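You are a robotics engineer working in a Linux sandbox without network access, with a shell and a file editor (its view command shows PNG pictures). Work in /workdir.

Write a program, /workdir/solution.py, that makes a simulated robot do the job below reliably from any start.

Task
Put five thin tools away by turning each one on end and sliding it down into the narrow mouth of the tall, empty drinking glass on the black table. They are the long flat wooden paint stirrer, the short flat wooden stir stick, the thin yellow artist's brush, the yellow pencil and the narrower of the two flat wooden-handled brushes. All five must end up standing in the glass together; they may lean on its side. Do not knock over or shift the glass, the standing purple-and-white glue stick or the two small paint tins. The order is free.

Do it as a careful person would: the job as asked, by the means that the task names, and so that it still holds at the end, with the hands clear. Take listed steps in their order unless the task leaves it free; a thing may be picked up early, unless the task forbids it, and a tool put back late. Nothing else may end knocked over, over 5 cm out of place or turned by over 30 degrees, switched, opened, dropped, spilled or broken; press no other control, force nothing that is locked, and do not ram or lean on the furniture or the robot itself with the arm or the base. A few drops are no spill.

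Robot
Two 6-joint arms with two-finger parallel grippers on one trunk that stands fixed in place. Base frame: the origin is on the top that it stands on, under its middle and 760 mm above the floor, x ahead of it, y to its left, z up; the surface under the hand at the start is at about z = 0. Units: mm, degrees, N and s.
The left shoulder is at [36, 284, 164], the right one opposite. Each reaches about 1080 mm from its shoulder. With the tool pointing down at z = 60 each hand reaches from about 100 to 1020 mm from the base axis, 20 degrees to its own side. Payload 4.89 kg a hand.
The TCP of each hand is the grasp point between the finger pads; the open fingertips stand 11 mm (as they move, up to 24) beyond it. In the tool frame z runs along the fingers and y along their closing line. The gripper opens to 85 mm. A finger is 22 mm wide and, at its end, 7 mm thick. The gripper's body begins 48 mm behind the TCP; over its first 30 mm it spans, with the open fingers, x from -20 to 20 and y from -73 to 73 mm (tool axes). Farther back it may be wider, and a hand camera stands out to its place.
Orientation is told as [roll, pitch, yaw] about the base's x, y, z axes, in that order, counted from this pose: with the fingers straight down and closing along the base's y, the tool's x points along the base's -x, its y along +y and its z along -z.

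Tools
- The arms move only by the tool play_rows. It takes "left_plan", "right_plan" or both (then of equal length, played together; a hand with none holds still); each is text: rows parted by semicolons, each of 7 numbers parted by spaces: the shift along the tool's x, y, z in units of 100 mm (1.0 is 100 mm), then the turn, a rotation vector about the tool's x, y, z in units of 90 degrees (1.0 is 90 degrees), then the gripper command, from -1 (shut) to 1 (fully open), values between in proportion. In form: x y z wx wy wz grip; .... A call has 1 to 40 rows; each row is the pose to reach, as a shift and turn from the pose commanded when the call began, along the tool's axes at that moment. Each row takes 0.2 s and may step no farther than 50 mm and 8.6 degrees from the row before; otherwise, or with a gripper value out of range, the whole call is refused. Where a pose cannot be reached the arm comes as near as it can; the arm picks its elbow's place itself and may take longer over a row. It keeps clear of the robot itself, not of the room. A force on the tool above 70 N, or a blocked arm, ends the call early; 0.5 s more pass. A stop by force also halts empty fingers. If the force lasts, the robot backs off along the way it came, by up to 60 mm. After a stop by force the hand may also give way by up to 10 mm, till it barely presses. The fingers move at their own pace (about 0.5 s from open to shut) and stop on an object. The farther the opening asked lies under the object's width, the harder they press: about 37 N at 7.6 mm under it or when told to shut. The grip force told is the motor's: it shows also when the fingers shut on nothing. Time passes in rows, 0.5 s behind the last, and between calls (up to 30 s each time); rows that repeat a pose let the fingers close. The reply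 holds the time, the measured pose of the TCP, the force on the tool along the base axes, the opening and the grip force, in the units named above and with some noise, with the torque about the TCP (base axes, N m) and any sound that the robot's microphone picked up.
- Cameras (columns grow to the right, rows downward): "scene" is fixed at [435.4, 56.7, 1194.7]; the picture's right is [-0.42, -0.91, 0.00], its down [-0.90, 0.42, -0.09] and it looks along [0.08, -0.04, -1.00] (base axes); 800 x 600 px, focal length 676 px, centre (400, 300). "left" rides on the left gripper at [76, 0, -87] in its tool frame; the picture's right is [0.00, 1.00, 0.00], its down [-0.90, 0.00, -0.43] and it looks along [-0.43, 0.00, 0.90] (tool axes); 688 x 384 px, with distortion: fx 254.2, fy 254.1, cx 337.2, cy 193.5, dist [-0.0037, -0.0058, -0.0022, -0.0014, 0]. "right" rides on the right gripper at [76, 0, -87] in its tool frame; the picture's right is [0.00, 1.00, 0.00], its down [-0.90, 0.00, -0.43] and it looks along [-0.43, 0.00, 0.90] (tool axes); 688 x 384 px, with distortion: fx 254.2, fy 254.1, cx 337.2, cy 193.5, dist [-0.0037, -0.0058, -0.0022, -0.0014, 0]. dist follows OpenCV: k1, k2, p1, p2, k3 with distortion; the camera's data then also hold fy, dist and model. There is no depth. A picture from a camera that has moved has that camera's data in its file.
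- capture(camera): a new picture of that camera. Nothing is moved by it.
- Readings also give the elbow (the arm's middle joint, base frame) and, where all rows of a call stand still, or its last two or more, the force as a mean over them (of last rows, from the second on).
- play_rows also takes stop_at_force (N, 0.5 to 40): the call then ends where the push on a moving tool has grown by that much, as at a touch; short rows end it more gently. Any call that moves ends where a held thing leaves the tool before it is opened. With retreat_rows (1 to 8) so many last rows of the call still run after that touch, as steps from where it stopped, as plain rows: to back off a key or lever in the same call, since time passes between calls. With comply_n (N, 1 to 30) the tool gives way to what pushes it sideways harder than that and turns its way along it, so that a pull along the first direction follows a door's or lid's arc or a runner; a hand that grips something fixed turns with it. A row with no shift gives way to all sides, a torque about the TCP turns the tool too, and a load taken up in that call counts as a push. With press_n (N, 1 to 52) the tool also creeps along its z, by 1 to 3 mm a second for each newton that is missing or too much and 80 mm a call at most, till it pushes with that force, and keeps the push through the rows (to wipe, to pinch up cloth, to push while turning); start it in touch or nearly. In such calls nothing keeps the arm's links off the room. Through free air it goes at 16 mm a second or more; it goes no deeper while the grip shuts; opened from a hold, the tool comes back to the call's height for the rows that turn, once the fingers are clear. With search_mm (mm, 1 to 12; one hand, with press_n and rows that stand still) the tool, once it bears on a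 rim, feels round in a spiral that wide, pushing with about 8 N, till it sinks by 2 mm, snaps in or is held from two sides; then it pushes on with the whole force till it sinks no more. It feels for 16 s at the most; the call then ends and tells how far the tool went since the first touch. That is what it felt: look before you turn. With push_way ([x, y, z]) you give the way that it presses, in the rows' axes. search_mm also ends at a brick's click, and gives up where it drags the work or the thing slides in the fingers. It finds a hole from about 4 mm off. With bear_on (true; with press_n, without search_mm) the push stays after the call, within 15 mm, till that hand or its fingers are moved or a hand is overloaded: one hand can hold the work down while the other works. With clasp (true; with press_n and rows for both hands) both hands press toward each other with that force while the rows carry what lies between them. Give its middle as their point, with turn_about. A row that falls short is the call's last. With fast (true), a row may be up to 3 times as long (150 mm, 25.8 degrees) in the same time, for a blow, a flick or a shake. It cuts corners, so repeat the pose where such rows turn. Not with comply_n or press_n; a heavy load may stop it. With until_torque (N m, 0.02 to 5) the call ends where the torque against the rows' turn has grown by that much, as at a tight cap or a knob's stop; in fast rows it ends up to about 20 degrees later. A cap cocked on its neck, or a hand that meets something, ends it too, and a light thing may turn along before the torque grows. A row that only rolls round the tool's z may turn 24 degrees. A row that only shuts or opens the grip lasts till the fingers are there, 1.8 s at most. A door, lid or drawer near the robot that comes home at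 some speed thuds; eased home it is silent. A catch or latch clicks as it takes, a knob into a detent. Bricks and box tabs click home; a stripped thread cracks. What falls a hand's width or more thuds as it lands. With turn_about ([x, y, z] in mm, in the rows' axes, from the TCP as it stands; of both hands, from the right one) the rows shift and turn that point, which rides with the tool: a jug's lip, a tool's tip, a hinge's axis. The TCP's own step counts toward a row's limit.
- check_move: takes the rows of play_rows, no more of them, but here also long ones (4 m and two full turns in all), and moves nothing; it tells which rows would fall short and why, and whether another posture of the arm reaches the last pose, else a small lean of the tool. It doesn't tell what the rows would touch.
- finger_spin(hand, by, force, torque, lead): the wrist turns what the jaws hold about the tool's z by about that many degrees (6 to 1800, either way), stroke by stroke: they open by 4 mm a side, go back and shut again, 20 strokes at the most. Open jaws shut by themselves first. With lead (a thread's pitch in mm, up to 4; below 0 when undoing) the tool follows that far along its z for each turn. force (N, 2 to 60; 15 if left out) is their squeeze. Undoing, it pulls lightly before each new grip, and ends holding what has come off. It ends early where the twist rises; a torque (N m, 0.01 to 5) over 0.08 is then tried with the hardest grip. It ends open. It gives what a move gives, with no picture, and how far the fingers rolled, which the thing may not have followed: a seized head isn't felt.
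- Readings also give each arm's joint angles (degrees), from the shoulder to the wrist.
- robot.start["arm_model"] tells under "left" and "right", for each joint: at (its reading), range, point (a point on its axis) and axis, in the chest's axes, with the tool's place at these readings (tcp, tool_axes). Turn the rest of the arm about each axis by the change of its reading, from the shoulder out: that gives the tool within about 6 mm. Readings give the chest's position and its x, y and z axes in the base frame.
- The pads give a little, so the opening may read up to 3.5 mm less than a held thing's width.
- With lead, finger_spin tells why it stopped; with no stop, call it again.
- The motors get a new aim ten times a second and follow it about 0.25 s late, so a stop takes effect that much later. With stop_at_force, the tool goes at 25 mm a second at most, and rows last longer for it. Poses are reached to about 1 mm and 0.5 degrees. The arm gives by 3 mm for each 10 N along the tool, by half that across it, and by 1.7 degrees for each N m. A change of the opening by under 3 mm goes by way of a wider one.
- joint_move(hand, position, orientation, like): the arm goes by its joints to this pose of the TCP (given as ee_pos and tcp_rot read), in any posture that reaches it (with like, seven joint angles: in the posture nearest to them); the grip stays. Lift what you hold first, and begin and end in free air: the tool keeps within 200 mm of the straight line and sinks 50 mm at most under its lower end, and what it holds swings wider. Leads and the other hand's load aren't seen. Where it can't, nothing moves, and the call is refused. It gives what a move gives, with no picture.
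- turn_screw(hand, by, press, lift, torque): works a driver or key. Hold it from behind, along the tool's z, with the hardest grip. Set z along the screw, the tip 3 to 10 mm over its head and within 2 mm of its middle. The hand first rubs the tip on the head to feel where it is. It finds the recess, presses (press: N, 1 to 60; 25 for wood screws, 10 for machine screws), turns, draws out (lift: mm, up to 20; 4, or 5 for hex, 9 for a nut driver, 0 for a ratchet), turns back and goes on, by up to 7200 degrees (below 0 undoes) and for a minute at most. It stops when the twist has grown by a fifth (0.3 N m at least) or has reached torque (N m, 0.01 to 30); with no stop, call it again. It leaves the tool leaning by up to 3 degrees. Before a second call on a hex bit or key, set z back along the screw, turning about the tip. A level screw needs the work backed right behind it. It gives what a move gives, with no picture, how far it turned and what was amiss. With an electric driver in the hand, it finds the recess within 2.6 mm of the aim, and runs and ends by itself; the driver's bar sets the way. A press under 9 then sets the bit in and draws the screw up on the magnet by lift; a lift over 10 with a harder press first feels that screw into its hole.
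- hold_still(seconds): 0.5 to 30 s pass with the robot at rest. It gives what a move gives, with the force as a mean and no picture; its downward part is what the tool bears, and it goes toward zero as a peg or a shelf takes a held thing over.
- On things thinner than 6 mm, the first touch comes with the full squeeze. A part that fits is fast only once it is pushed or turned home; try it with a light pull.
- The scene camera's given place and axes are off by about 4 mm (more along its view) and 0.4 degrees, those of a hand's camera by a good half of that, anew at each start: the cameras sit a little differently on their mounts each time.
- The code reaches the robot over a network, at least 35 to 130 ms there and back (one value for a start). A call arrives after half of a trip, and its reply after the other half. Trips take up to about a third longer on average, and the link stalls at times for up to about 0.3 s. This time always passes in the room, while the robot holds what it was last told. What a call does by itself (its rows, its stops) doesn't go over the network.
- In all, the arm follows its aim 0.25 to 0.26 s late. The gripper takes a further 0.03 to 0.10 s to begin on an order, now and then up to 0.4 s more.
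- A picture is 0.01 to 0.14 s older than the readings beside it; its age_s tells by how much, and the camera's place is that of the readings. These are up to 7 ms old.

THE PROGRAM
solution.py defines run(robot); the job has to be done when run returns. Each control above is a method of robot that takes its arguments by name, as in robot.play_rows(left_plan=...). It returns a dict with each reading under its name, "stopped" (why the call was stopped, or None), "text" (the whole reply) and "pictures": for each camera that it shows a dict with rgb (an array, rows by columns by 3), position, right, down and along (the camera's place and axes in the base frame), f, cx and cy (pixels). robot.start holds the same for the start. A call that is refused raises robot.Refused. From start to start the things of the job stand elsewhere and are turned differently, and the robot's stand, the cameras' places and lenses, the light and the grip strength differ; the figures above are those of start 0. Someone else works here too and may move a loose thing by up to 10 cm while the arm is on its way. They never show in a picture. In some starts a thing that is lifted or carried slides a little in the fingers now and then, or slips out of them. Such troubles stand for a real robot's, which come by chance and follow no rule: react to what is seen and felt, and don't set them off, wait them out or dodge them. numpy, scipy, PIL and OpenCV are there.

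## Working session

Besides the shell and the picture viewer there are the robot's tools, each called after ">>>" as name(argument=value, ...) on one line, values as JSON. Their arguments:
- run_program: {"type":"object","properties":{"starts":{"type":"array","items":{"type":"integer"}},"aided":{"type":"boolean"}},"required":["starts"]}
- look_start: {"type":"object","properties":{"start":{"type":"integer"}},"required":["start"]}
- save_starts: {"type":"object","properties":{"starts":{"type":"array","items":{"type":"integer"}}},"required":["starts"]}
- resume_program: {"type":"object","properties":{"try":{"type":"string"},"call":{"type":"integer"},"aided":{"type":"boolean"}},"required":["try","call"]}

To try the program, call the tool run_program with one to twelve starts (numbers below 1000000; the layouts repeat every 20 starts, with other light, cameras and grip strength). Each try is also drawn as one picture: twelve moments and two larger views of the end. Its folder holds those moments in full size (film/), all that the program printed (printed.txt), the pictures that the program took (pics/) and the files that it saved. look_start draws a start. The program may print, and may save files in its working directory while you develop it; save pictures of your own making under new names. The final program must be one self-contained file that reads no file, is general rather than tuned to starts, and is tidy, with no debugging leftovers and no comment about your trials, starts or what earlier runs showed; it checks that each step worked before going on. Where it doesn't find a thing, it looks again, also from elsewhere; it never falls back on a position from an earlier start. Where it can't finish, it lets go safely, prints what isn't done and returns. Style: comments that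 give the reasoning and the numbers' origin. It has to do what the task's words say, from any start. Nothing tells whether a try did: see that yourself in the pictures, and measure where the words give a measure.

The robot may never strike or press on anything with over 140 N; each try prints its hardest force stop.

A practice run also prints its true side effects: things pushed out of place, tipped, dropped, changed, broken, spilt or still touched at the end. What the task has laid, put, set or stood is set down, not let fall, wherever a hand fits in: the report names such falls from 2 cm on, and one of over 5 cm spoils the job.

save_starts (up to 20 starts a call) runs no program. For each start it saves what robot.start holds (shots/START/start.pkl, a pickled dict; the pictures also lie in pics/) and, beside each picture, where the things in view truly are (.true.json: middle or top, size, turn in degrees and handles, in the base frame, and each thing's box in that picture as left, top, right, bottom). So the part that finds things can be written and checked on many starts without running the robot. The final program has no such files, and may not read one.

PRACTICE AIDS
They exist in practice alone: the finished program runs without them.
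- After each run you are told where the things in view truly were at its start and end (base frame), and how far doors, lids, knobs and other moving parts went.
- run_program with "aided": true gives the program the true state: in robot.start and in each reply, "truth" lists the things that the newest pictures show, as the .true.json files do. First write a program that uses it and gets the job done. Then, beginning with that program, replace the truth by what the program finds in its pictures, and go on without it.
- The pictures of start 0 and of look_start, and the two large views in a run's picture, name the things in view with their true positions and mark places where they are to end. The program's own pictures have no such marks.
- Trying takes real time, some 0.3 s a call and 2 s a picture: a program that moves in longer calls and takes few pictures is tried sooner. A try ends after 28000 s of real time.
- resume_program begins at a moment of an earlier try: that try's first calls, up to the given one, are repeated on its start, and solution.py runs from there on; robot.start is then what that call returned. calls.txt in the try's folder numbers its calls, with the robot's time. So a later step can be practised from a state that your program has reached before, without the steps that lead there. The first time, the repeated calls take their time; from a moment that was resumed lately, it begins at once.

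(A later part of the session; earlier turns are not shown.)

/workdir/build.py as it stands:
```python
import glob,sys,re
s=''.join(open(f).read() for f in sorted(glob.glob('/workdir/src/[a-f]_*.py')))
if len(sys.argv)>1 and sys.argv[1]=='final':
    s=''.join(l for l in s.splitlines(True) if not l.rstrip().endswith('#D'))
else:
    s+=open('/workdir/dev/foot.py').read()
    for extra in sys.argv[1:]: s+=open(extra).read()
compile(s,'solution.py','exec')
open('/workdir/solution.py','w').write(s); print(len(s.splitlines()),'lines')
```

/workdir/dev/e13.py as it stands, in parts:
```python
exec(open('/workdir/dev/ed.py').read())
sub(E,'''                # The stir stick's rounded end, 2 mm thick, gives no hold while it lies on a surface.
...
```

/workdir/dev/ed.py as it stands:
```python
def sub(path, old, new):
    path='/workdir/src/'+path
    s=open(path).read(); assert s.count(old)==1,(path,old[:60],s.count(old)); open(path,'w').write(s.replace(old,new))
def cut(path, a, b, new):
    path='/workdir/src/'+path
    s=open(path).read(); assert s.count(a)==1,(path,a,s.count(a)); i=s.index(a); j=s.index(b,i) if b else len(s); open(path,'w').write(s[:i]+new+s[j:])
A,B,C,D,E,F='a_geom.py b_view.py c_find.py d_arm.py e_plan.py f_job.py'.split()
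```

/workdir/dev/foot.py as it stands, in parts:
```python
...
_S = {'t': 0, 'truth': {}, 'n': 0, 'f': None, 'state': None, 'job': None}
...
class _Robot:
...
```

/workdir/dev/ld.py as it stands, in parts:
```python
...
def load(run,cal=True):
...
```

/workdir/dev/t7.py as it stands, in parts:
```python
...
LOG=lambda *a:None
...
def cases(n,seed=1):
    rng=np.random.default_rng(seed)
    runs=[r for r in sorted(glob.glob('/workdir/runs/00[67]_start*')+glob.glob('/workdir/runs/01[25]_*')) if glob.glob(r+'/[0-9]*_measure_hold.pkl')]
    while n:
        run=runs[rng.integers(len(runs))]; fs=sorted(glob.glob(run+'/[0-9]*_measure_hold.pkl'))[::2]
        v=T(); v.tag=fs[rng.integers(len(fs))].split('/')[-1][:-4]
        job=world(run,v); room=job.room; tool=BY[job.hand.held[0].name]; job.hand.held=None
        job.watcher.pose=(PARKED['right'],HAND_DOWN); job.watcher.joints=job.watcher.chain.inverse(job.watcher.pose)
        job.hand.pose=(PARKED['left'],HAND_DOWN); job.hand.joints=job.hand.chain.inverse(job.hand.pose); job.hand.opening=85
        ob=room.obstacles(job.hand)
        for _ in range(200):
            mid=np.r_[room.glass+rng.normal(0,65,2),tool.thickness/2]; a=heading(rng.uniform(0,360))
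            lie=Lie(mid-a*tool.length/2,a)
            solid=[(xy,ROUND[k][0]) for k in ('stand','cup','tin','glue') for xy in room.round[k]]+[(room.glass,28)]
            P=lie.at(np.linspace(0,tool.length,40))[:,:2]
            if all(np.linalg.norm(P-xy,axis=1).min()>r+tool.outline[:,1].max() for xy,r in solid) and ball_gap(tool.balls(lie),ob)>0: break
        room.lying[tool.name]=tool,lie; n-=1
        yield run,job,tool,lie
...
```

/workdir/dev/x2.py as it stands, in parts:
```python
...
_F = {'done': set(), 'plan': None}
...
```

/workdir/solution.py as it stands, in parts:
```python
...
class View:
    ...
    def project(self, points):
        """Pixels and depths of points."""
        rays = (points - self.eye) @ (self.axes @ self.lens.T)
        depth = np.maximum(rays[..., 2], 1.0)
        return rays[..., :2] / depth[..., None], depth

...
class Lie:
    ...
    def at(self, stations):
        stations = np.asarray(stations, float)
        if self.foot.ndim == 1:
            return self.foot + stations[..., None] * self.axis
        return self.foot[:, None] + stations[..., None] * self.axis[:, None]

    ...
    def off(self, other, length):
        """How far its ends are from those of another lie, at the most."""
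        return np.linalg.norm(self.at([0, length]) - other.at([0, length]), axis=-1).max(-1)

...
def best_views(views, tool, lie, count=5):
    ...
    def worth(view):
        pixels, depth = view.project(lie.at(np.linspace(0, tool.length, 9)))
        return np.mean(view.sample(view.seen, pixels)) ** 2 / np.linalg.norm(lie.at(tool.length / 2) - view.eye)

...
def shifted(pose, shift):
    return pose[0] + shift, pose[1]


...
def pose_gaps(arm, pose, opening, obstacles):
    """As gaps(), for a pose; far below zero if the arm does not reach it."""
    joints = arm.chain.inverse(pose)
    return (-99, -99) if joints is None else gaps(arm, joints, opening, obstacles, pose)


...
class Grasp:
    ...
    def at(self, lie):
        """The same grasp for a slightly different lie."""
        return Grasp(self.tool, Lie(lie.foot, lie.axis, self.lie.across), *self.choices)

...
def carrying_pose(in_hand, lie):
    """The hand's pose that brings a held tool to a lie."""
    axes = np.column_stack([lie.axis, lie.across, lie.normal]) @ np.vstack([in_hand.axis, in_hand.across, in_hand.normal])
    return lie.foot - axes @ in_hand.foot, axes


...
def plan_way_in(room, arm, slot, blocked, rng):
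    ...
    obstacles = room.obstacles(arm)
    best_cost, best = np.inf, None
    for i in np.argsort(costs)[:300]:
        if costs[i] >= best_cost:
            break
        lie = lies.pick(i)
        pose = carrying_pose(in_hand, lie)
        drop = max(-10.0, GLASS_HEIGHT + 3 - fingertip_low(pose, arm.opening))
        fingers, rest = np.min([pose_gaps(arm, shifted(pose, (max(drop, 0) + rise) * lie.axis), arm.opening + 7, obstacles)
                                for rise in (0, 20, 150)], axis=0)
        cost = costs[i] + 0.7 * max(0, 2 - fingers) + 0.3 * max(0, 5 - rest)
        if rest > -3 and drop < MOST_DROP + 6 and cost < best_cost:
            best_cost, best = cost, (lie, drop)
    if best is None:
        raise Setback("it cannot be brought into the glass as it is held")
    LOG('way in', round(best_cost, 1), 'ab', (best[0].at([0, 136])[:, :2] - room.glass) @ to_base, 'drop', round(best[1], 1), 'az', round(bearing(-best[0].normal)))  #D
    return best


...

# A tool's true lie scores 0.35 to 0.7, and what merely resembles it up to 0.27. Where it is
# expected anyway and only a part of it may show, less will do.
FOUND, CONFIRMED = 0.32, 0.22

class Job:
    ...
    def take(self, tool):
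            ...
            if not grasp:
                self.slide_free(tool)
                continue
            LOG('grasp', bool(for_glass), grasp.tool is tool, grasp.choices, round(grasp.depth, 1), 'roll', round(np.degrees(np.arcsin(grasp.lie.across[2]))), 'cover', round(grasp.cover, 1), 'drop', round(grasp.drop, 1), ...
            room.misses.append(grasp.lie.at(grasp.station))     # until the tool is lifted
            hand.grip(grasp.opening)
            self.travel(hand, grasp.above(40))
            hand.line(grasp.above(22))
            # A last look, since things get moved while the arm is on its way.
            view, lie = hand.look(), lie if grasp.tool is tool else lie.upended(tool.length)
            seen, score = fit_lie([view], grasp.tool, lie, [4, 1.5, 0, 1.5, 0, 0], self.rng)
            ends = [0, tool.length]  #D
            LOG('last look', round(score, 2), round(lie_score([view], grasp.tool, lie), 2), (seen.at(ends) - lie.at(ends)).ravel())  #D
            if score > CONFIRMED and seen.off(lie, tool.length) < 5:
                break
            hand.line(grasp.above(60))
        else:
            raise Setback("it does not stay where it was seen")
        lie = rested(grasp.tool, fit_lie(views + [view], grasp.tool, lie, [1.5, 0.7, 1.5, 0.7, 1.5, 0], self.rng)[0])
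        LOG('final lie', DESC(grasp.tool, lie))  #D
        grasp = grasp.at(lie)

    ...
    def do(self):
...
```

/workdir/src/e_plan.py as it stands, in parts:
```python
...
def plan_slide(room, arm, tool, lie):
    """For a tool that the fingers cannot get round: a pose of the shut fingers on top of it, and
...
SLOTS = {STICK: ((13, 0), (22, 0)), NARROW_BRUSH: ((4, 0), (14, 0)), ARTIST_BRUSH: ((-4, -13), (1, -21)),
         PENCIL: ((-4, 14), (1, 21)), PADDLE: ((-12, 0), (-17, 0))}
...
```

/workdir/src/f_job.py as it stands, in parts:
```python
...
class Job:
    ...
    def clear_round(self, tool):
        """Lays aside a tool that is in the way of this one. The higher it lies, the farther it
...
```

View /workdir/pics/a.png

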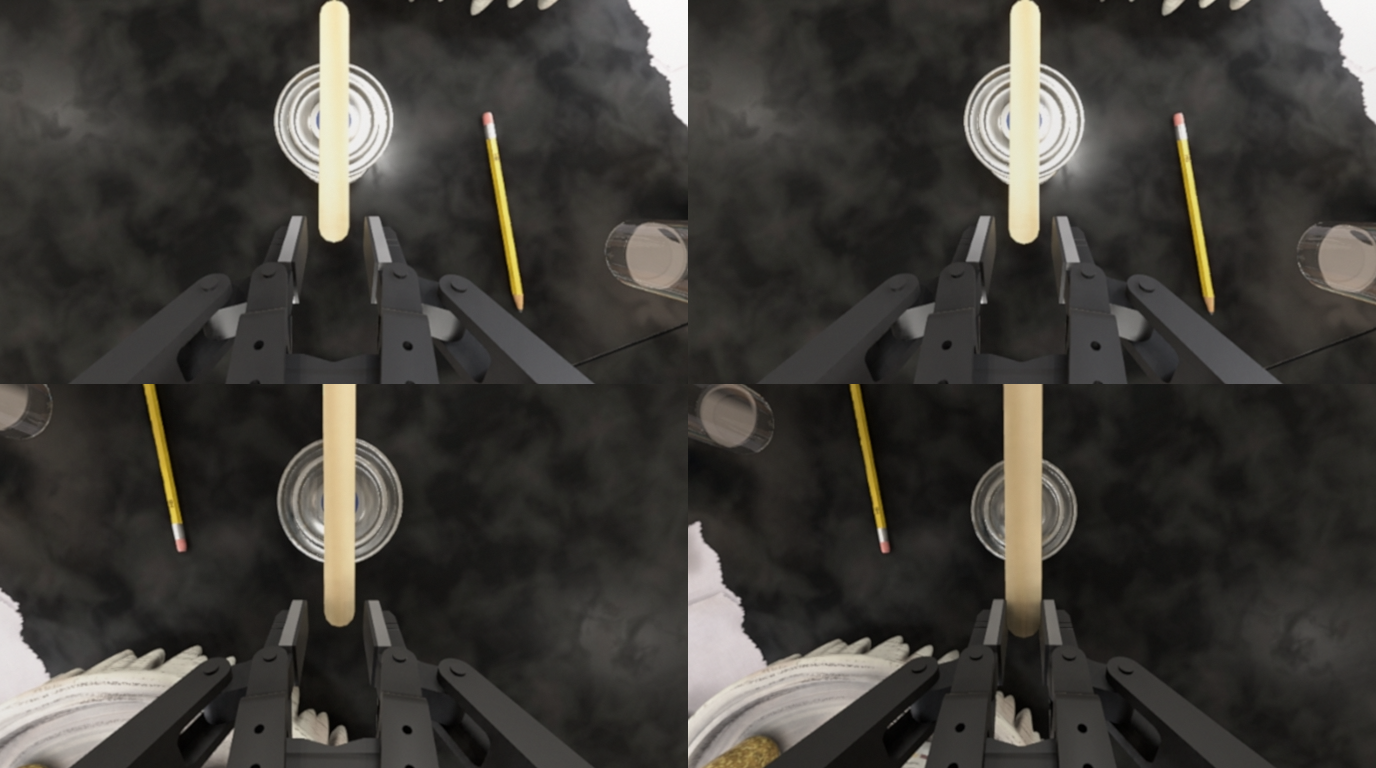

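```bash
cd /workdir && cat > dev/e14.py <<'E'
exec(open('/workdir/dev/ed.py').read())
sub(F,'''            # A last look, since things get moved while the arm is on its way.
''','''            # A last look, since things get moved while the arm is on its way. A tool in glare still
            # scores 0.14, and the place that one has left up to 0.07.
''')
sub(F,"if score > CONFIRMED and seen.off(lie, tool.length) < 5:","if score > 0.11 and seen.off(lie, tool.length) < 5:")
sub(F,'''# A tool's true lie scores 0.35 to 0.7, and what merely resembles it up to 0.27. Where it is
# expected anyway and only a part of it may show, less will do.
''','''# A tool's true lie scores 0.35 to 0.7, and what merely resembles it up to 0.27. In the fingers,
# where it is expected anyway and only a part of it may show, less will do.
''')
E
python3 dev/e14.py; python3 build.py final; awk 'length>120{print FILENAME": "FNR": "length}' solution.py; python3 -m pyflakes solution.py 2>&1 | head; grep -n "LOG\|DESC\|#D\|open(" solution.py
```

```text
1770 lines
solution.py: 1184: 122
solution.py: 1293: 123
python3.13: No module named pyflakes
```

```bash
cd /workdir && cat > dev/e15.py <<'E'
exec(open('/workdir/dev/ed.py').read())
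sub(E,'''    axes = np.column_stack([lie.axis, lie.across, lie.normal]) @ np.vstack([in_hand.axis, in_hand.across, in_hand.normal])
''','''    axes = np.column_stack([lie.axis, lie.across, lie.normal]) @ [in_hand.axis, in_hand.across, in_hand.normal]
''')
sub(E,'''        fingers, rest = np.min([pose_gaps(arm, shifted(pose, (max(drop, 0) + rise) * lie.axis), arm.opening + 7, obstacles)
                                for rise in (0, 20, 150)], axis=0)
''','''        on_way = [shifted(pose, (max(drop, 0) + rise) * lie.axis) for rise in (0, 20, 150)]
        fingers, rest = np.min([pose_gaps(arm, each, arm.opening + 7, obstacles) for each in on_way], axis=0)
''')
E
python3 dev/e15.py; python3 build.py final; cat > dev/lint.py <<'E'
import ast,builtins,symtable
s=open('/workdir/solution.py').read(); t=ast.parse(s)
top=symtable.symtable(s,'s','exec'); G={x.get_name() for x in top.get_symbols() if x.is_assigned() or x.is_imported() or x.is_namespace()}
def walk(tb):
    for x in tb.get_symbols():
        if x.is_global() and x.is_referenced() and x.get_name() not in G and not hasattr(builtins,x.get_name()): print('undefined',tb.get_name(),x.get_name())
    for c in tb.get_children(): walk(c)
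walk(top)
names=[n.id for n in ast.walk(t) if isinstance(n,ast.Name) and isinstance(n.ctx,ast.Load)]+[n.attr for n in ast.walk(t) if isinstance(n,ast.Attribute) and isinstance(n.ctx,ast.Load)]
for g in G:
    if g not in names: print('unused global',g)
for f in ast.walk(t):
    if isinstance(f,ast.FunctionDef):
        if f.name not in names and not f.name.startswith('__'): print('unused def',f.name)
        st={n.id for n in ast.walk(f) if isinstance(n,ast.Name) and isinstance(n.ctx,ast.Store)}|{a.arg for a in f.args.args}
        ld={n.id for n in ast.walk(f) if isinstance(n,ast.Name) and isinstance(n.ctx,ast.Load)}
        for v in st-ld-{'_','self'}: print('unused local',f.name,v)
for a in {n.attr for n in ast.walk(t) if isinstance(n,ast.Attribute) and isinstance(n.ctx,ast.Store)}-set(names): print('unused attr',a)
for i,l in enumerate(s.splitlines()):
    if len(l)>120: print('long',i+1)
E
python3 dev/lint.py
```

```text
1770 lines
undefined top self
undefined top lie
unused global run
unused local best_views depth
unused def run
unused local worth depth
```

```bash
cd /workdir && python3 - <<'E'
exec(open('/workdir/dev/ed.py').read())
sub(C,"        pixels, depth = view.project(lie.at(np.linspace(0, tool.length, 9)))\n","        pixels = view.project(lie.at(np.linspace(0, tool.length, 9)))[0]\n")
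E
python3 build.py final; cp solution.py final_016.py; tail -12 solution.py
```

```text
1770 lines
            hand.line(shifted(hand.pose, 150 * UP))


def run(robot):
    job = Job(robot)
    for step in (job.do, job.withdraw):
        try:
            step()
        except (Setback, robot.Refused) as setback:
            print(f"stopped: {setback}")
    left = [tool.name for tool in SLOTS if tool.name not in job.room.inside]
    print("not in the glass: " + ", ".join(left) if left else "all five tools stand in the glass")
```

>>> run_program(starts=[200,202,205,206,209,210])

```text
start 200: the program ran to its end; ended at 598 s after 244 calls; force stops 0; side effects: none; picture: runs/016_start200/film.png
truly, at the start (base frame, mm): wooden paint paddle middle [500.0, 230.0, 74.0], turned -90.0 degrees; tall glass middle [580.0, 120.0, 75.0], turned -90.0 degrees; round display stand middle [604.0, -166.0, 34.0], turned -90.0 degrees; yellow artist brush middle [375.0, -164.0, 42.0], turned 0.0 degrees; pencil middle [683.0, 106.0, 4.0], turned 48.0 degrees; narrow chip brush middle [382.0, -188.0, 46.0], turned -6.0 degrees; wooden stir stick middle [830.0, 50.0, 73.0], turned -90.0 degrees; glue stick middle [1026.0, 227.0, 49.0], turned -99.0 degrees; pearl paint flip lid middle [585.0, -268.0, 159.0], turned to -0.0 degrees (shut 0.0, open 150.0); gold paint flip lid middle [611.0, -222.0, 159.0], turned to -0.0 degrees (shut 0.0, open 150.0); black bottle cap middle [586.0, -268.0, 148.0], turned -86.0 degrees; black bottle cap middle [611.0, -222.0, 148.0], turned -98.0 degrees; silver paint flip lid middle [630.0, -285.0, 159.0], turned to -0.0 degrees (shut 0.0, open 150.0); brown jar lid middle [661.0, -140.0, 185.0], turned -89.0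 degrees; black bottle cap middle [630.0, -285.0, 148.0], turned -70.0 degrees; silver glitter paint flip lid middle [589.0, -88.0, 159.0], turned to -0.0 degrees (shut 0.0, open 150.0)
truly, at the end (base frame, mm): wooden paint paddle middle [560.0, 131.0, 139.0], turned -32.0 degrees; tall glass middle [580.0, 120.0, 75.0], turned -90.0 degrees; round display stand middle [604.0, -166.0, 34.0], turned -90.0 degrees; yellow artist brush middle [578.0, 101.0, 103.0], turned -50.0 degrees; pencil middle [593.0, 131.0, 100.0], turned -29.0 degrees; narrow chip brush middle [594.0, 112.0, 111.0], turned -31.0 degrees; glue stick middle [1026.0, 227.0, 49.0], turned -99.0 degrees; old picture on canvas middle [365.0, 485.0, 9.0], turned -90.0 degrees; pearl paint flip lid middle [585.0, -268.0, 159.0], turned to -0.0 degrees (shut 0.0, open 150.0); black bottle cap middle [586.0, -268.0, 148.0], turned -86.0 degrees; white rag middle [418.0, -351.0, 10.0]; rinsing jar middle [500.0, -630.0, 58.0], turned -90.0 degrees; wide chip brush middle [384.0, -233.0, 42.0], turned -10.0 degrees; silver paint flip lid middle [630.0, -285.0, 159.0], turned to -0.0 degrees (shut 0.0, open 150.0); black bottle cap middle [630.0, -285.0, 148.0], turned -70.0 degrees; small white canvas middle [300.0, -675.0, 9.0], turned -90.0 degrees
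truly, parts that move: pearl paint flip lid turns from 0 (shut) to 150 (open) degrees: -0 at the start, -0 to -0 on the way, -0 at the end; gold paint flip lid turns from 0 (shut) to 150 (open) degrees: -0 at the start, -0 to -0 on the way, -0 at the end; silver paint flip lid turns from 0 (shut) to 150 (open) degrees: -0 at the start, -0 to -0 on the way, -0 at the end; silver glitter paint flip lid turns from 0 (shut) to 150 (open) degrees: -0 at the start, -0 to -0 on the way, -0 at the end; gold glitter paint flip lid turns from 0 (shut) to 150 (open) degrees: -0 at the start, -0 to -0 on the way, -0 at the end
all five tools stand in the glass

start 202: the program ran to its end; ended at 621 s after 251 calls; force stops 0; side effects: none; picture: runs/016_start202/film.png
truly, at the start (base frame, mm): wooden paint paddle middle [450.0, 230.0, 74.0], turned -90.0 degrees; tall glass middle [530.0, 120.0, 75.0], turned -90.0 degrees; round display stand middle [554.0, -166.0, 34.0], turned -90.0 degrees; yellow artist brush middle [325.0, -164.0, 42.0], turned 0.0 degrees; pencil middle [875.0, 117.0, 4.0], turned 173.0 degrees; narrow chip brush middle [332.0, -188.0, 46.0], turned -6.0 degrees; wooden stir stick middle [780.0, 50.0, 73.0], turned -90.0 degrees; glue stick middle [911.0, 203.0, 49.0], turned -4.0 degrees; brown jar lid middle [611.0, -140.0, 185.0], turned -89.0 degrees; gold paint flip lid middle [561.0, -222.0, 159.0], turned to -0.0 degrees (shut 0.0, open 150.0); pearl paint flip lid middle [535.0, -268.0, 159.0], turned to -0.0 degrees (shut 0.0, open 150.0); silver glitter paint flip lid middle [539.0, -88.0, 159.0], turned to -0.0 degrees (shut 0.0, open 150.0); gold glitter paint flip lid middle [515.0, -57.0, 159.0], turned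 to -0.0 degrees (shut 0.0, open 150.0); black bottle cap middle [561.0, -222.0, 148.0], turned -98.0 degrees; black bottle cap middle [536.0, -268.0, 148.0], turned -86.0 degrees; black bottle cap middle [539.0, -88.0, 148.0], turned -76.0 degrees
truly, at the end (base frame, mm): wooden paint paddle middle [511.0, 132.0, 139.0], turned -35.0 degrees; tall glass middle [530.0, 120.0, 75.0], turned -90.0 degrees; round display stand middle [554.0, -166.0, 34.0], turned -90.0 degrees; yellow artist brush middle [527.0, 101.0, 103.0], turned -51.0 degrees; pencil middle [545.0, 131.0, 99.0], turned 169.0 degrees; narrow chip brush middle [543.0, 112.0, 111.0], turned -30.0 degrees; wooden stir stick middle [549.0, 109.0, 89.0], turned 145.0 degrees; glue stick middle [911.0, 203.0, 49.0], turned -4.0 degrees; pearl paint flip lid middle [535.0, -268.0, 159.0], turned to -0.0 degrees (shut 0.0, open 150.0); black bottle cap middle [536.0, -268.0, 148.0], turned -86.0 degrees; old picture on canvas middle [315.0, 485.0, 9.0], turned -90.0 degrees; silver paint flip lid middle [580.0, -285.0, 159.0], turned to -0.0 degrees (shut 0.0, open 150.0); black bottle cap middle [580.0, -285.0, 148.0], turned -70.0 degrees; rinsing jar middle [450.0, -630.0, 58.0], turned -90.0 degrees; white rag middle [368.0, -351.0, 10.0]; pearl paint bottle middle [536.0, -268.0, 107.0], turned -86.0 degrees
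truly, parts that move: gold paint flip lid turns from 0 (shut) to 150 (open) degrees: -0 at the start, -0 to -0 on the way, -0 at the end; pearl paint flip lid turns from 0 (shut) to 150 (open) degrees: -0 at the start, -0 to -0 on the way, -0 at the end; silver glitter paint flip lid turns from 0 (shut) to 150 (open) degrees: -0 at the start, -0 to -0 on the way, -0 at the end; gold glitter paint flip lid turns from 0 (shut) to 150 (open) degrees: -0 at the start, -0 to -0 on the way, -0 at the end; silver paint flip lid turns from 0 (shut) to 150 (open) degrees: -0 at the start, -0 to -0 on the way, -0 at the end
all five tools stand in the glass

start 205: the program ran to its end; ended at 701 s after 282 calls; force stops 0; side effects: none; picture: runs/016_start205/film.png
truly, at the start (base frame, mm): wooden paint paddle middle [450.0, 280.0, 74.0], turned -90.0 degrees; tall glass middle [563.0, 265.0, 75.0], turned 159.0 degrees; round display stand middle [554.0, -116.0, 34.0], turned -90.0 degrees; yellow artist brush middle [325.0, -114.0, 42.0], turned 0.0 degrees; pencil middle [783.0, 171.0, 4.0], turned 10.0 degrees; narrow chip brush middle [332.0, -138.0, 46.0], turned -6.0 degrees; wooden stir stick middle [780.0, 100.0, 73.0], turned -90.0 degrees; glue stick middle [931.0, 179.0, 49.0], turned 122.0 degrees; small enamel tin middle [450.0, 280.0, 36.0], turned -90.0 degrees; gold glitter paint flip lid middle [515.0, -7.0, 159.0], turned to -0.0 degrees (shut 0.0, open 150.0); silver glitter paint flip lid middle [539.0, -38.0, 159.0], turned to -0.0 degrees (shut 0.0, open 150.0); black bottle cap middle [515.0, -7.0, 148.0], turned -93.0 degrees; black bottle cap middle [539.0, -38.0, 148.0], turned -76.0 degrees; pearl paint flip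 lid middle [535.0, -218.0, 159.0], turned to -0.0 degrees (shut 0.0, open 150.0); brown jar lid middle [611.0, -90.0, 185.0], turned -89.0 degrees; gold paint flip lid middle [561.0, -172.0, 159.0], turned to -0.0 degrees (shut 0.0, open 150.0)
truly, at the end (base frame, mm): wooden paint paddle middle [544.0, 277.0, 139.0], turned -22.0 degrees; tall glass middle [563.0, 265.0, 75.0], turned 159.0 degrees; round display stand middle [554.0, -116.0, 34.0], turned -90.0 degrees; yellow artist brush middle [556.0, 246.0, 103.0], turned -73.0 degrees; pencil middle [580.0, 277.0, 100.0], turned 169.0 degrees; narrow chip brush middle [577.0, 258.0, 111.0], turned -31.0 degrees; wooden stir stick middle [582.0, 254.0, 89.0], turned 151.0 degrees; glue stick middle [931.0, 179.0, 49.0], turned 122.0 degrees; rinsing jar middle [450.0, -580.0, 58.0], turned -90.0 degrees; old picture on canvas middle [315.0, 535.0, 9.0], turned -90.0 degrees; pearl paint flip lid middle [535.0, -218.0, 159.0], turned to -0.0 degrees (shut 0.0, open 150.0); black bottle cap middle [536.0, -218.0, 148.0], turned -86.0 degrees; silver paint flip lid middle [580.0, -235.0, 159.0], turned to -0.0 degrees (shut 0.0, open 150.0); black bottle cap middle [580.0, -235.0, 148.0], turned -70.0 degrees; white rag middle [368.0, -301.0, 10.0]; small white canvas middle [250.0, -625.0, 9.0], turned -90.0 degrees
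truly, parts that move: gold glitter paint flip lid turns from 0 (shut) to 150 (open) degrees: -0 at the start, -0 to -0 on the way, -0 at the end; silver glitter paint flip lid turns from 0 (shut) to 150 (open) degrees: -0 at the start, -0 to -0 on the way, -0 at the end; pearl paint flip lid turns from 0 (shut) to 150 (open) degrees: -0 at the start, -0 to -0 on the way, -0 at the end; gold paint flip lid turns from 0 (shut) to 150 (open) degrees: -0 at the start, -0 to -0 on the way, -0 at the end; silver paint flip lid turns from 0 (shut) to 150 (open) degrees: -0 at the start, -0 to -0 on the way, -0 at the end
pencil: it slipped out of the fingers
all five tools stand in the glass

start 206: the program ran to its end; ended at 566 s after 239 calls; force stops 0; side effects: none; picture: runs/016_start206/film.png
truly, at the start (base frame, mm): wooden paint paddle middle [500.0, 180.0, 74.0], turned -90.0 degrees; tall glass middle [580.0, 70.0, 75.0], turned -90.0 degrees; round display stand middle [604.0, -216.0, 34.0], turned -90.0 degrees; yellow artist brush middle [375.0, -214.0, 42.0], turned 0.0 degrees; pencil middle [748.0, 216.0, 4.0], turned 151.0 degrees; narrow chip brush middle [382.0, -238.0, 46.0], turned -6.0 degrees; wooden stir stick middle [830.0, 0.0, 73.0], turned -90.0 degrees; glue stick middle [925.0, 68.0, 49.0], turned -164.0 degrees; gold glitter paint flip lid middle [565.0, -107.0, 159.0], turned to -0.0 degrees (shut 0.0, open 150.0); silver glitter paint flip lid middle [589.0, -138.0, 159.0], turned to -0.0 degrees (shut 0.0, open 150.0); small enamel tin middle [500.0, 180.0, 36.0], turned -90.0 degrees; black bottle cap middle [565.0, -107.0, 148.0], turned -93.0 degrees; pearl paint flip lid middle [585.0, -318.0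, 159.0], turned to -0.0 degrees (shut 0.0, open 150.0); black bottle cap middle [589.0, -138.0, 148.0], turned -76.0 degrees; gold paint flip lid middle [611.0, -272.0, 159.0], turned to -0.0 degrees (shut 0.0, open 150.0); brown jar lid middle [661.0, -190.0, 185.0], turned -89.0 degrees
truly, at the end (base frame, mm): wooden paint paddle middle [561.0, 81.0, 139.0], turned -21.0 degrees; tall glass middle [580.0, 70.0, 75.0], turned -90.0 degrees; round display stand middle [604.0, -216.0, 34.0], turned -90.0 degrees; yellow artist brush middle [578.0, 51.0, 103.0], turned -47.0 degrees; pencil middle [596.0, 81.0, 99.0], turned 168.0 degrees; narrow chip brush middle [593.0, 62.0, 111.0], turned -28.0 degrees; wooden stir stick middle [599.0, 59.0, 89.0], turned 156.0 degrees; glue stick middle [925.0, 68.0, 49.0], turned -164.0 degrees; pearl paint flip lid middle [585.0, -318.0, 159.0], turned to -0.0 degrees (shut 0.0, open 150.0); black bottle cap middle [585.0, -318.0, 148.0], turned -86.0 degrees; old picture on canvas middle [365.0, 435.0, 9.0], turned -90.0 degrees; wide chip brush middle [382.0, -284.0, 42.0], turned -10.0 degrees; white rag middle [418.0, -401.0, 10.0]; silver paint flip lid middle [630.0, -335.0, 159.0], turned to -0.0 degrees (shut 0.0, open 150.0); black bottle cap middle [630.0, -335.0, 148.0], turned -70.0 degrees; gold paint flip lid middle [611.0, -272.0, 159.0], turned to -0.0 degrees (shut 0.0, open 150.0)
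truly, parts that move: gold glitter paint flip lid turns from 0 (shut) to 150 (open) degrees: -0 at the start, -0 to -0 on the way, -0 at the end; silver glitter paint flip lid turns from 0 (shut) to 150 (open) degrees: -0 at the start, -0 to -0 on the way, -0 at the end; pearl paint flip lid turns from 0 (shut) to 150 (open) degrees: -0 at the start, -0 to -0 on the way, -0 at the end; gold paint flip lid turns from 0 (shut) to 150 (open) degrees: -0 at the start, -0 to -0 on the way, -0 at the end; silver paint flip lid turns from 0 (shut) to 150 (open) degrees: -0 at the start, -0 to -0 on the way, -0 at the end
all five tools stand in the glass

start 209: the program ran to its end; ended at 626 s after 255 calls; force stops 0; side effects: none; picture: runs/016_start209/film.png
truly, at the start (base frame, mm): wooden paint paddle middle [500.0, 230.0, 74.0], turned -90.0 degrees; tall glass middle [614.0, 234.0, 75.0], turned -53.0 degrees; round display stand middle [604.0, -166.0, 34.0], turned -90.0 degrees; yellow artist brush middle [375.0, -164.0, 42.0], turned 0.0 degrees; pencil middle [753.0, 190.0, 4.0], turned -133.0 degrees; narrow chip brush middle [382.0, -188.0, 46.0], turned -6.0 degrees; wooden stir stick middle [830.0, 50.0, 73.0], turned -90.0 degrees; glue stick middle [974.0, 188.0, 49.0], turned 21.0 degrees; gold glitter paint flip lid middle [565.0, -57.0, 159.0], turned to -0.0 degrees (shut 0.0, open 150.0); silver glitter paint flip lid middle [589.0, -88.0, 159.0], turned to -0.0 degrees (shut 0.0, open 150.0); black bottle cap middle [565.0, -57.0, 148.0], turned -93.0 degrees; black bottle cap middle [589.0, -88.0, 148.0], turned -76.0 degrees; brown jar lid middle [661.0, -140.0, 185.0], turned -89.0 degrees; gold paint flip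 lid middle [611.0, -222.0, 159.0], turned to -0.0 degrees (shut 0.0, open 150.0); pearl paint flip lid middle [585.0, -268.0, 159.0], turned to -0.0 degrees (shut 0.0, open 150.0); black bottle cap middle [611.0, -222.0, 148.0], turned -98.0 degrees
truly, at the end (base frame, mm): wooden paint paddle middle [595.0, 245.0, 139.0], turned -35.0 degrees; tall glass middle [614.0, 234.0, 75.0], turned -53.0 degrees; round display stand middle [604.0, -166.0, 34.0], turned -90.0 degrees; yellow artist brush middle [612.0, 216.0, 103.0], turned -53.0 degrees; pencil middle [630.0, 246.0, 99.0], turned 164.0 degrees; narrow chip brush middle [628.0, 226.0, 111.0], turned -30.0 degrees; glue stick middle [974.0, 188.0, 49.0], turned 21.0 degrees; old picture on canvas middle [365.0, 485.0, 9.0], turned -90.0 degrees; pearl paint flip lid middle [585.0, -268.0, 159.0], turned to -0.0 degrees (shut 0.0, open 150.0); black bottle cap middle [586.0, -268.0, 148.0], turned -86.0 degrees; white rag middle [418.0, -351.0, 10.0]; rinsing jar middle [500.0, -630.0, 58.0], turned -90.0 degrees; wide chip brush middle [383.0, -233.0, 42.0], turned -10.0 degrees; silver paint flip lid middle [630.0, -285.0, 159.0], turned to -0.0 degrees (shut 0.0, open 150.0); black bottle cap middle [630.0, -285.0, 148.0], turned -70.0 degrees; pearl paint bottle middle [586.0, -268.0, 107.0], turned -86.0 degrees
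truly, parts that move: gold glitter paint flip lid turns from 0 (shut) to 150 (open) degrees: -0 at the start, -0 to -0 on the way, -0 at the end; silver glitter paint flip lid turns from 0 (shut) to 150 (open) degrees: -0 at the start, -0 to -0 on the way, -0 at the end; gold paint flip lid turns from 0 (shut) to 150 (open) degrees: -0 at the start, -0 to -0 on the way, -0 at the end; pearl paint flip lid turns from 0 (shut) to 150 (open) degrees: -0 at the start, -0 to -0 on the way, -0 at the end; silver paint flip lid turns from 0 (shut) to 150 (open) degrees: -0 at the start, -0 to -0 on the way, -0 at the end
all five tools stand in the glass

start 210: the program ran to its end; ended at 621 s after 239 calls; force stops 0; side effects: none; picture: runs/016_start210/film.png
truly, at the start (base frame, mm): wooden paint paddle middle [500.0, 230.0, 74.0], turned -90.0 degrees; tall glass middle [591.0, 214.0, 75.0], turned 76.0 degrees; round display stand middle [604.0, -166.0, 34.0], turned -90.0 degrees; yellow artist brush middle [375.0, -164.0, 42.0], turned 0.0 degrees; pencil middle [931.0, 103.0, 4.0], turned -81.0 degrees; narrow chip brush middle [382.0, -188.0, 46.0], turned -6.0 degrees; wooden stir stick middle [830.0, 50.0, 73.0], turned -90.0 degrees; glue stick middle [1040.0, 225.0, 49.0], turned -146.0 degrees; gold paint flip lid middle [611.0, -222.0, 159.0], turned to -0.0 degrees (shut 0.0, open 150.0); brown jar lid middle [661.0, -140.0, 185.0], turned -89.0 degrees; pearl paint flip lid middle [585.0, -268.0, 159.0], turned to -0.0 degrees (shut 0.0, open 150.0); black bottle cap middle [611.0, -222.0, 148.0], turned -98.0 degrees; black bottle cap middle [586.0, -268.0, 148.0], turned -86.0 degrees; silver glitter paint flip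 lid middle [589.0, -88.0, 159.0], turned to -0.0 degrees (shut 0.0, open 150.0); black bottle cap middle [589.0, -88.0, 148.0], turned -76.0 degrees; gold glitter paint flip lid middle [565.0, -57.0, 159.0], turned to -0.0 degrees (shut 0.0, open 150.0)
truly, at the end (base frame, mm): wooden paint paddle middle [571.0, 225.0, 139.0], turned -35.0 degrees; tall glass middle [591.0, 214.0, 75.0], turned 76.0 degrees; round display stand middle [604.0, -166.0, 34.0], turned -90.0 degrees; yellow artist brush middle [589.0, 198.0, 103.0], turned -49.0 degrees; pencil middle [607.0, 226.0, 99.0], turned 167.0 degrees; narrow chip brush middle [604.0, 208.0, 111.0], turned -35.0 degrees; wooden stir stick middle [608.0, 203.0, 89.0], turned 141.0 degrees; glue stick middle [1040.0, 225.0, 49.0], turned -146.0 degrees; old picture on canvas middle [365.0, 485.0, 9.0], turned -90.0 degrees; pearl paint flip lid middle [585.0, -268.0, 159.0], turned to -0.0 degrees (shut 0.0, open 150.0); black bottle cap middle [586.0, -268.0, 148.0], turned -86.0 degrees; white rag middle [418.0, -351.0, 10.0]; rinsing jar middle [500.0, -630.0, 58.0], turned -90.0 degrees; wide chip brush middle [383.0, -234.0, 42.0], turned -10.0 degrees; silver paint flip lid middle [630.0, -285.0, 159.0], turned to -0.0 degrees (shut 0.0, open 150.0); black bottle cap middle [630.0, -285.0, 148.0], turned -70.0 degrees
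truly, parts that move: gold paint flip lid turns from 0 (shut) to 150 (open) degrees: -0 at the start, -0 to -0 on the way, -0 at the end; pearl paint flip lid turns from 0 (shut) to 150 (open) degrees: -0 at the start, -0 to -0 on the way, -0 at the end; silver glitter paint flip lid turns from 0 (shut) to 150 (open) degrees: -0 at the start, -0 to -0 on the way, -0 at the end; gold glitter paint flip lid turns from 0 (shut) to 150 (open) degrees: -0 at the start, -0 to -0 on the way, -0 at the end; silver paint flip lid turns from 0 (shut) to 150 (open) degrees: -0 at the start, -0 to -0 on the way, -0 at the end
all five tools stand in the glass
```

```bash
cd /workdir; ls runs/016_start200 runs/016_start200/film; ls runs/016_start200/pics | tail -4; cat > dev/endpics.py <<'E'
import sys,glob,cv2,numpy as np
rows=[]
for r in sys.argv[1:]:
    fs=sorted(glob.glob(f'/workdir/runs/{r}/pics/*.png'),key=lambda f:int(f.split('/')[-1].split('_')[0]))[-3:]
    ims=[]
    for f in fs:
        im=cv2.imread(f); im=cv2.resize(im[0:300,194:494],None,fx=1.5,fy=1.5,interpolation=cv2.INTER_CUBIC); cv2.putText(im,r[9:],(5,22),0,0.7,(0,255,0),2); ims.append(im)
    rows.append(np.hstack(ims))
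cv2.imwrite('/workdir/pics/a.png',np.vstack(rows))
E
python3 dev/endpics.py 016_start200 016_start209
```

```text
runs/016_start200:
calls.txt
film
film.png
pics
printed.txt
solution.py

runs/016_start200/film:
00_0s.png
01_30s.png
02_48s.png
03_85s.png
04_136s.png
05_169s.png
06_217s.png
07_258s.png
08_330s.png
09_420s.png
10_492s.png
11_598s.png
278_right.json
278_right.png
281_left.json
281_left.png
```

View /workdir/pics/a.png

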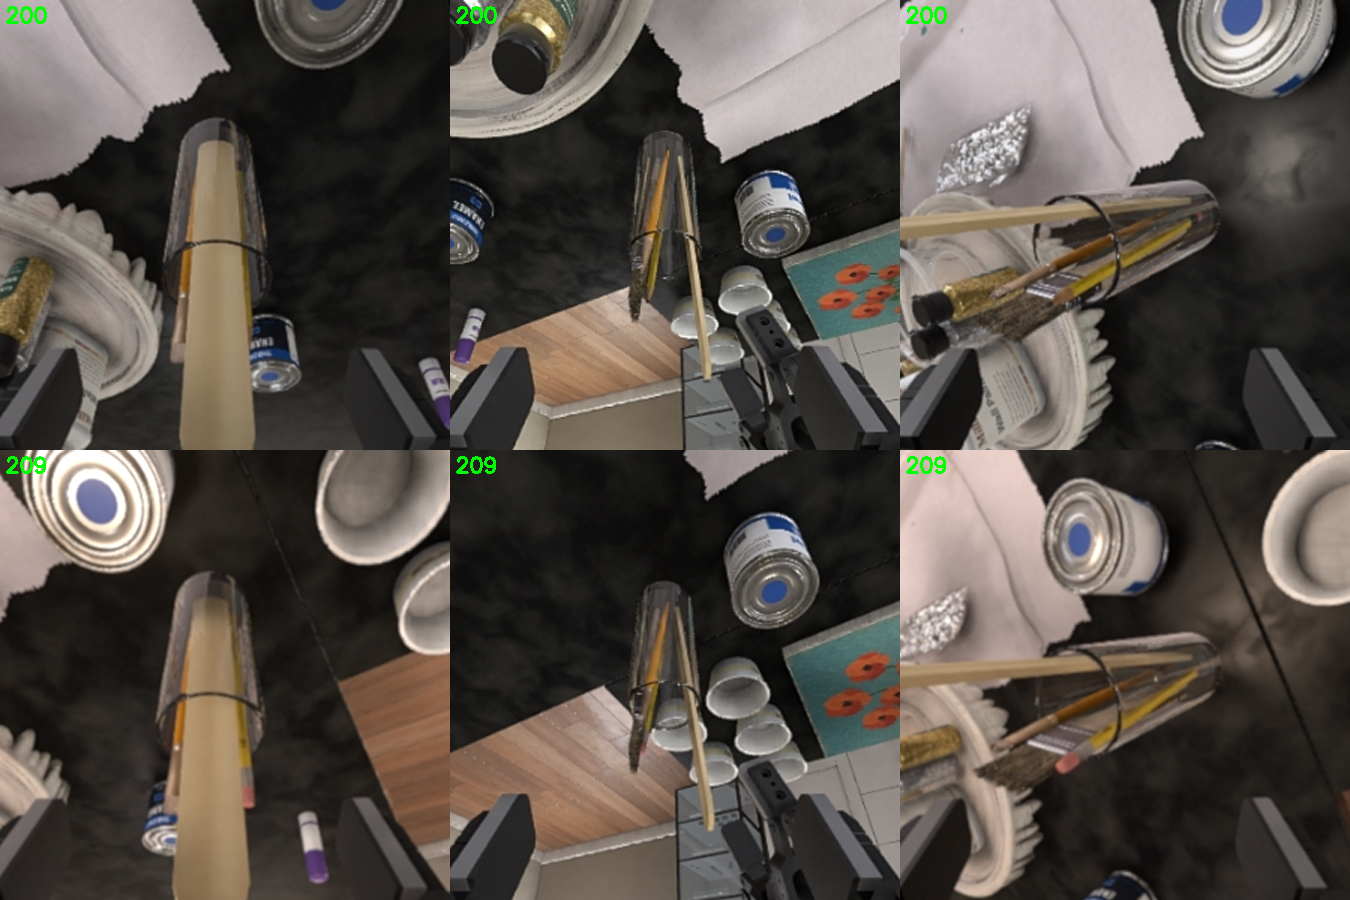

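View /workdir/runs/016_start200/film.png

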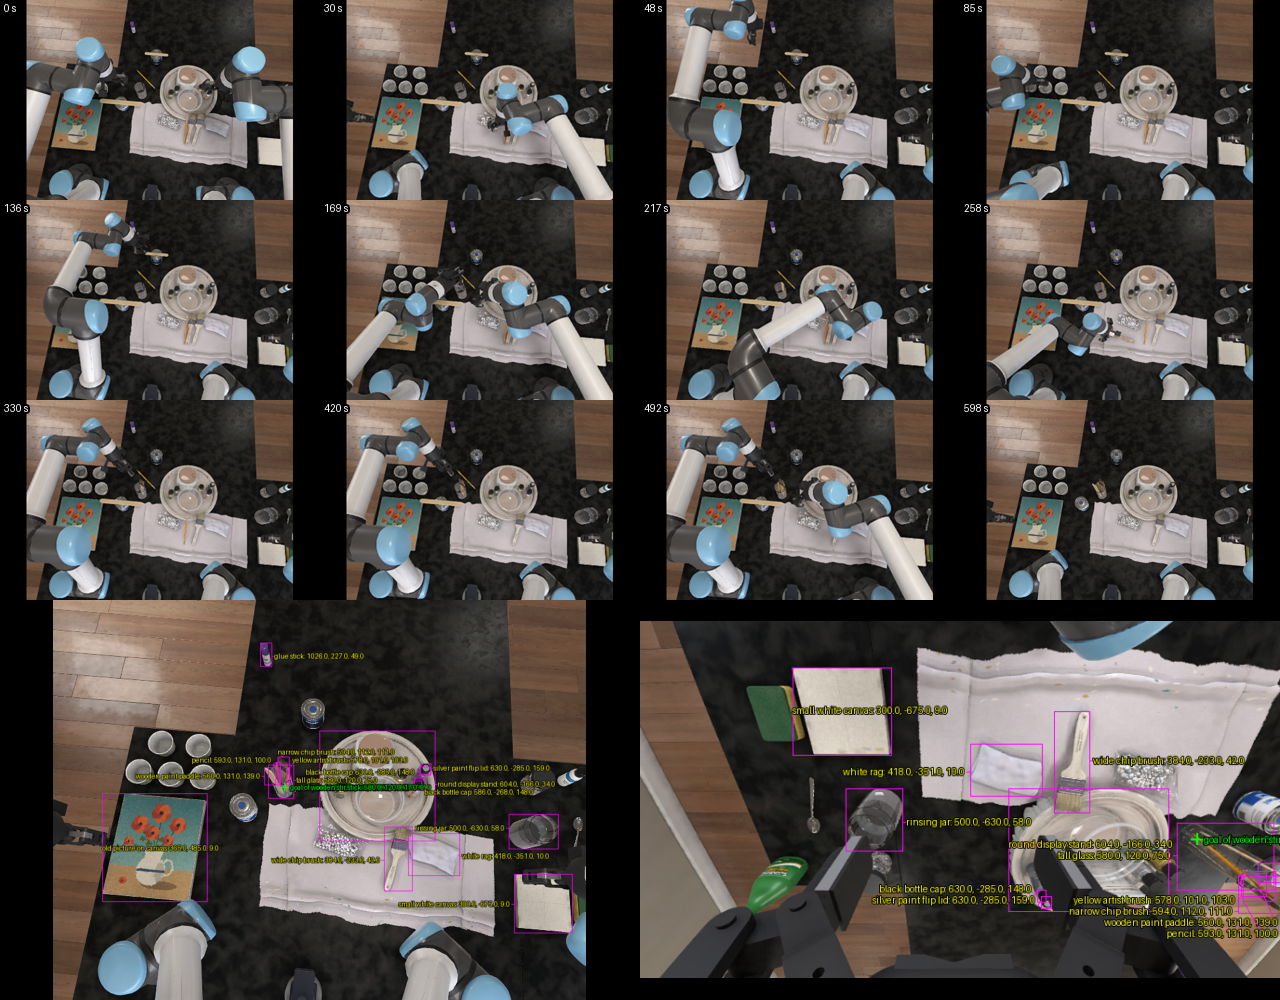

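```bash
cd /workdir && ls runs/016_start200/pics | grep png | tr '\n' ' '; python3 -c "
import cv2
print(cv2.imread('runs/016_start200/film/11_598s.png').shape, cv2.imread('runs/016_start200/film.png').shape)"; head -5 runs/016_start200/calls.txt
```

```text
000_left.png 000_right.png 000_scene.png 004_right.png 007_right.png 009_right.png 012_right.png 015_right.png 019_left.png 022_left.png 025_left.png 027_left.png 030_left.png 033_left.png 035_left.png 038_left.png 041_left.png 043_left.png 046_left.png 048_left.png 051_left.png 053_left.png 056_left.png 058_left.png 063_left.png 075_right.png 078_right.png 079_left.png 087_left.png 089_right.png 092_left.png 096_left.png 098_left.png 103_left.png 122_left.png 124_left.png 129_left.png 141_right.png 143_right.png 144_left.png 157_left.png 159_right.png 161_left.png 165_left.png 167_left.png 172_left.png 182_right.png 185_right.png 186_left.png 197_left.png 199_right.png 201_left.png 205_left.png 207_left.png 211_left.png 224_right.png 227_right.png 228_left.png 236_left.png 238_right.png 241_left.png 244_left.png 246_left.png 250_left.png 261_right.png 264_right.png 265_left.png 276_left.png 278_right.png 281_left.png (400, 640, 3) (1000, 1280, 3)
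1 4.4 s play_rows
2 7.5 s play_rows
3 7.6 s capture
4 12.9 s play_rows
5 13.0 s capture
```

```bash
cd /workdir && cat > dev/stickpics.py <<'E'
# the right camera's side views of the glass after each insertion (the picture between two left ones)
import sys,glob,cv2,json,numpy as np
rows=[]
for a in sys.argv[1:]:
    r,x,y=a.split(',')
    fs=sorted(glob.glob(f'/workdir/runs/{r}/pics/*.png'),key=lambda f:int(f.split('/')[-1].split('_')[0]))
    S=[(fs[i],fs[i+1]) for i in range(16,len(fs)-1) if 'right' in fs[i] and 'left' in fs[i-1] and 'left' in fs[i+1]]
    ims=[]
    for f in (S[0][0],S[0][1],S[1][0],S[-1][0],S[-1][1]):
        c=json.load(open(f[:-3]+'json')); im=cv2.imread(f)
        d=np.array([float(x),float(y),115])-c['position']; z=d@c['along']; u=c['cx']+c['f']*(d@c['right'])/z; v=c['cy']+c['f']*(d@c['down'])/z
        s=330/(c['f']*230/z); M=np.array([[s,0,165-s*u],[0,s,165-s*v]]); im=cv2.warpAffine(im,M,(330,330),flags=cv2.INTER_CUBIC)
        im=(255*(im/255)**0.7).astype(np.uint8)[::-1,::-1].copy(); cv2.putText(im,r[9:]+' '+f.split('/')[-1][:-4],(5,20),0,0.6,(0,255,0),2); ims.append(im)
    rows.append(np.hstack(ims))
cv2.imwrite('/workdir/pics/a.png',np.vstack(rows))
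E
python3 dev/stickpics.py 016_start200,580,120 016_start209,614,234
```

```text
(no output)
```

View /workdir/pics/a.png

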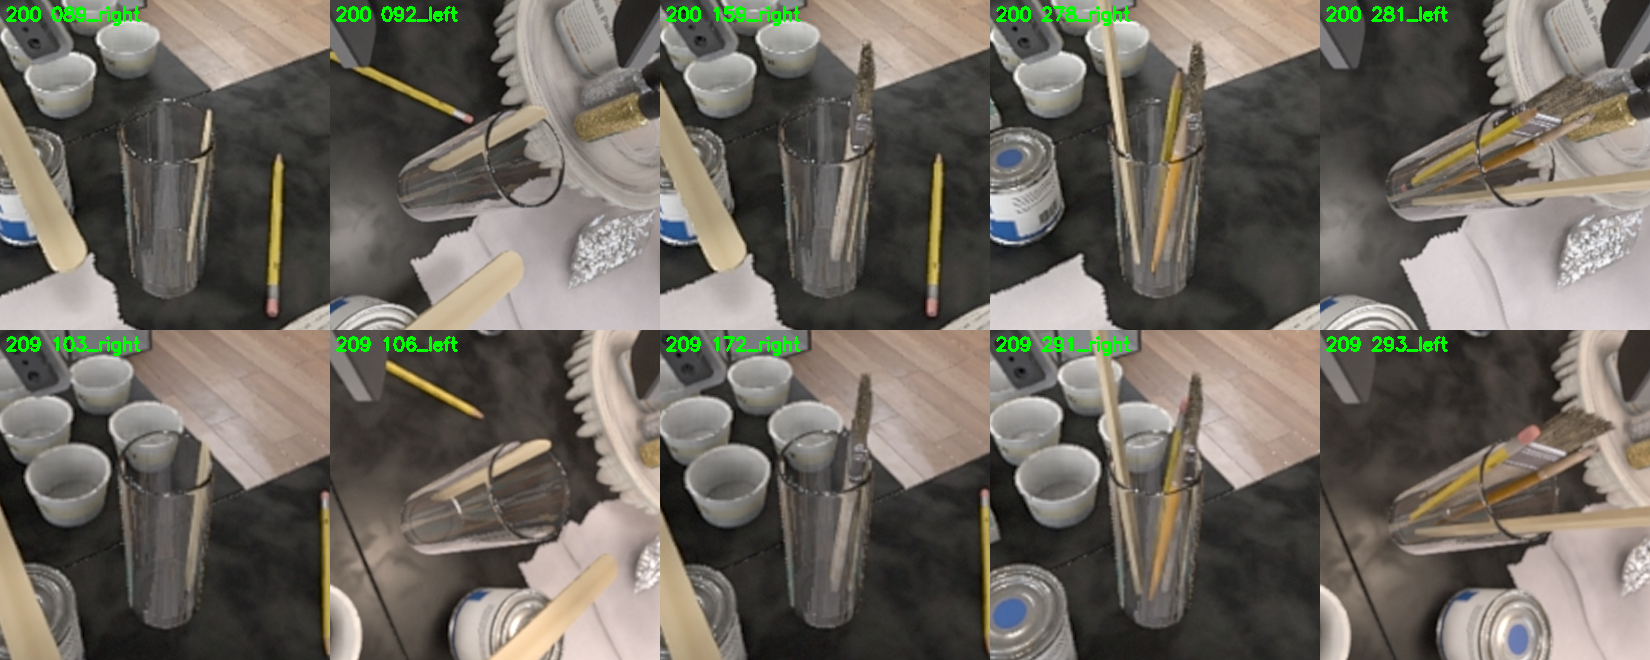

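```bash
cd /workdir && cat > dev/t19.py <<'E'
src=open('/workdir/dev/t7.py').read().split("if __name__")[0]
exec(src)
want={18,37,65,114,116,143}
for i,(run,job,tool,lie) in enumerate(cases(200)):
    if i not in want: continue
    took=[]; job.take=lambda t:(took.append(t.name),job.room.lying.pop(t.name)); job.lay_down=lambda:0
    job.clear_round(tool)
    try: r="glass" if plan_grasp(job.room,job.hand,tool,lie,True) else "relay" if plan_grasp(job.room,job.hand,tool,lie,False) else plan_slide(job.room,job.hand,tool,lie)[1].round()
    except Setback: r=None
    print(i,run[-12:],tool.name,took,r,flush=True)
E
sed -i 's#/workdir/runs/01\[25\]_\*#/workdir/runs/01[25]_*#' dev/t7.py; timeout 500 python3 dev/t19.py
cat > dev/x5.py <<'E'

# forced sideways slides of flat tools that lie on the table, and one forced clearing of the paint stirrer
_pg5 = plan_grasp; _slid5 = set(); _from = {}
def plan_grasp(room, arm, tool, lie, for_glass):
    caller = sys._getframe(1).f_code.co_name
    if tool.flat and lie.at(tool.length / 2)[2] < 12 and tool.name not in _slid5 and _S['force']:
        if caller == 'take':
            _from[tool.name] = lie; return None
        if caller == 'plan_slide':
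            if abs((lie.foot - _from[tool.name].foot) @ lie.across) < 28: return None
            g = _pg5(room, arm, tool, lie, for_glass)
            if g: _slid5.add(tool.name)
            return g
    return _pg5(room, arm, tool, lie, for_glass)
_f5 = _Robot.play_rows
def _faulty5(s, **k):
    if _F['plan'] is None:
        r = np.random.default_rng(int(abs(sum(s.start['left_ee_pos']) * 10)) + 11)
        names = r.choice([t.name for t in SLOTS], 3, replace=False)
        _F['plan'] = {n: (r.choice(['hover', 'hover', 'entry']), r.uniform(0.55, 1.0)) for n in names}
        _S['force'] = r.uniform() < 0.5
        LOG('FAULTS', _F['plan'], _S['force'])
    return _f5(s, **k)
_Robot.play_rows = _faulty5
E
python3 build.py dev/x2.py dev/x5.py
```

```text
18 /012_start12 stir stick ['paint stirrer'] [-38.  13.   0.]
37 015_start119 stir stick ['paint stirrer'] relay
65 /012_start14 pencil ['paint stirrer'] relay
114 015_start116 pencil ['paint stirrer'] glass
116 /012_start12 stir stick ['paint stirrer'] [-34.  21.  -0.]
143 s/006_start1 artist's brush ['paint stirrer'] [-19.  35.   0.]
1903 lines
```

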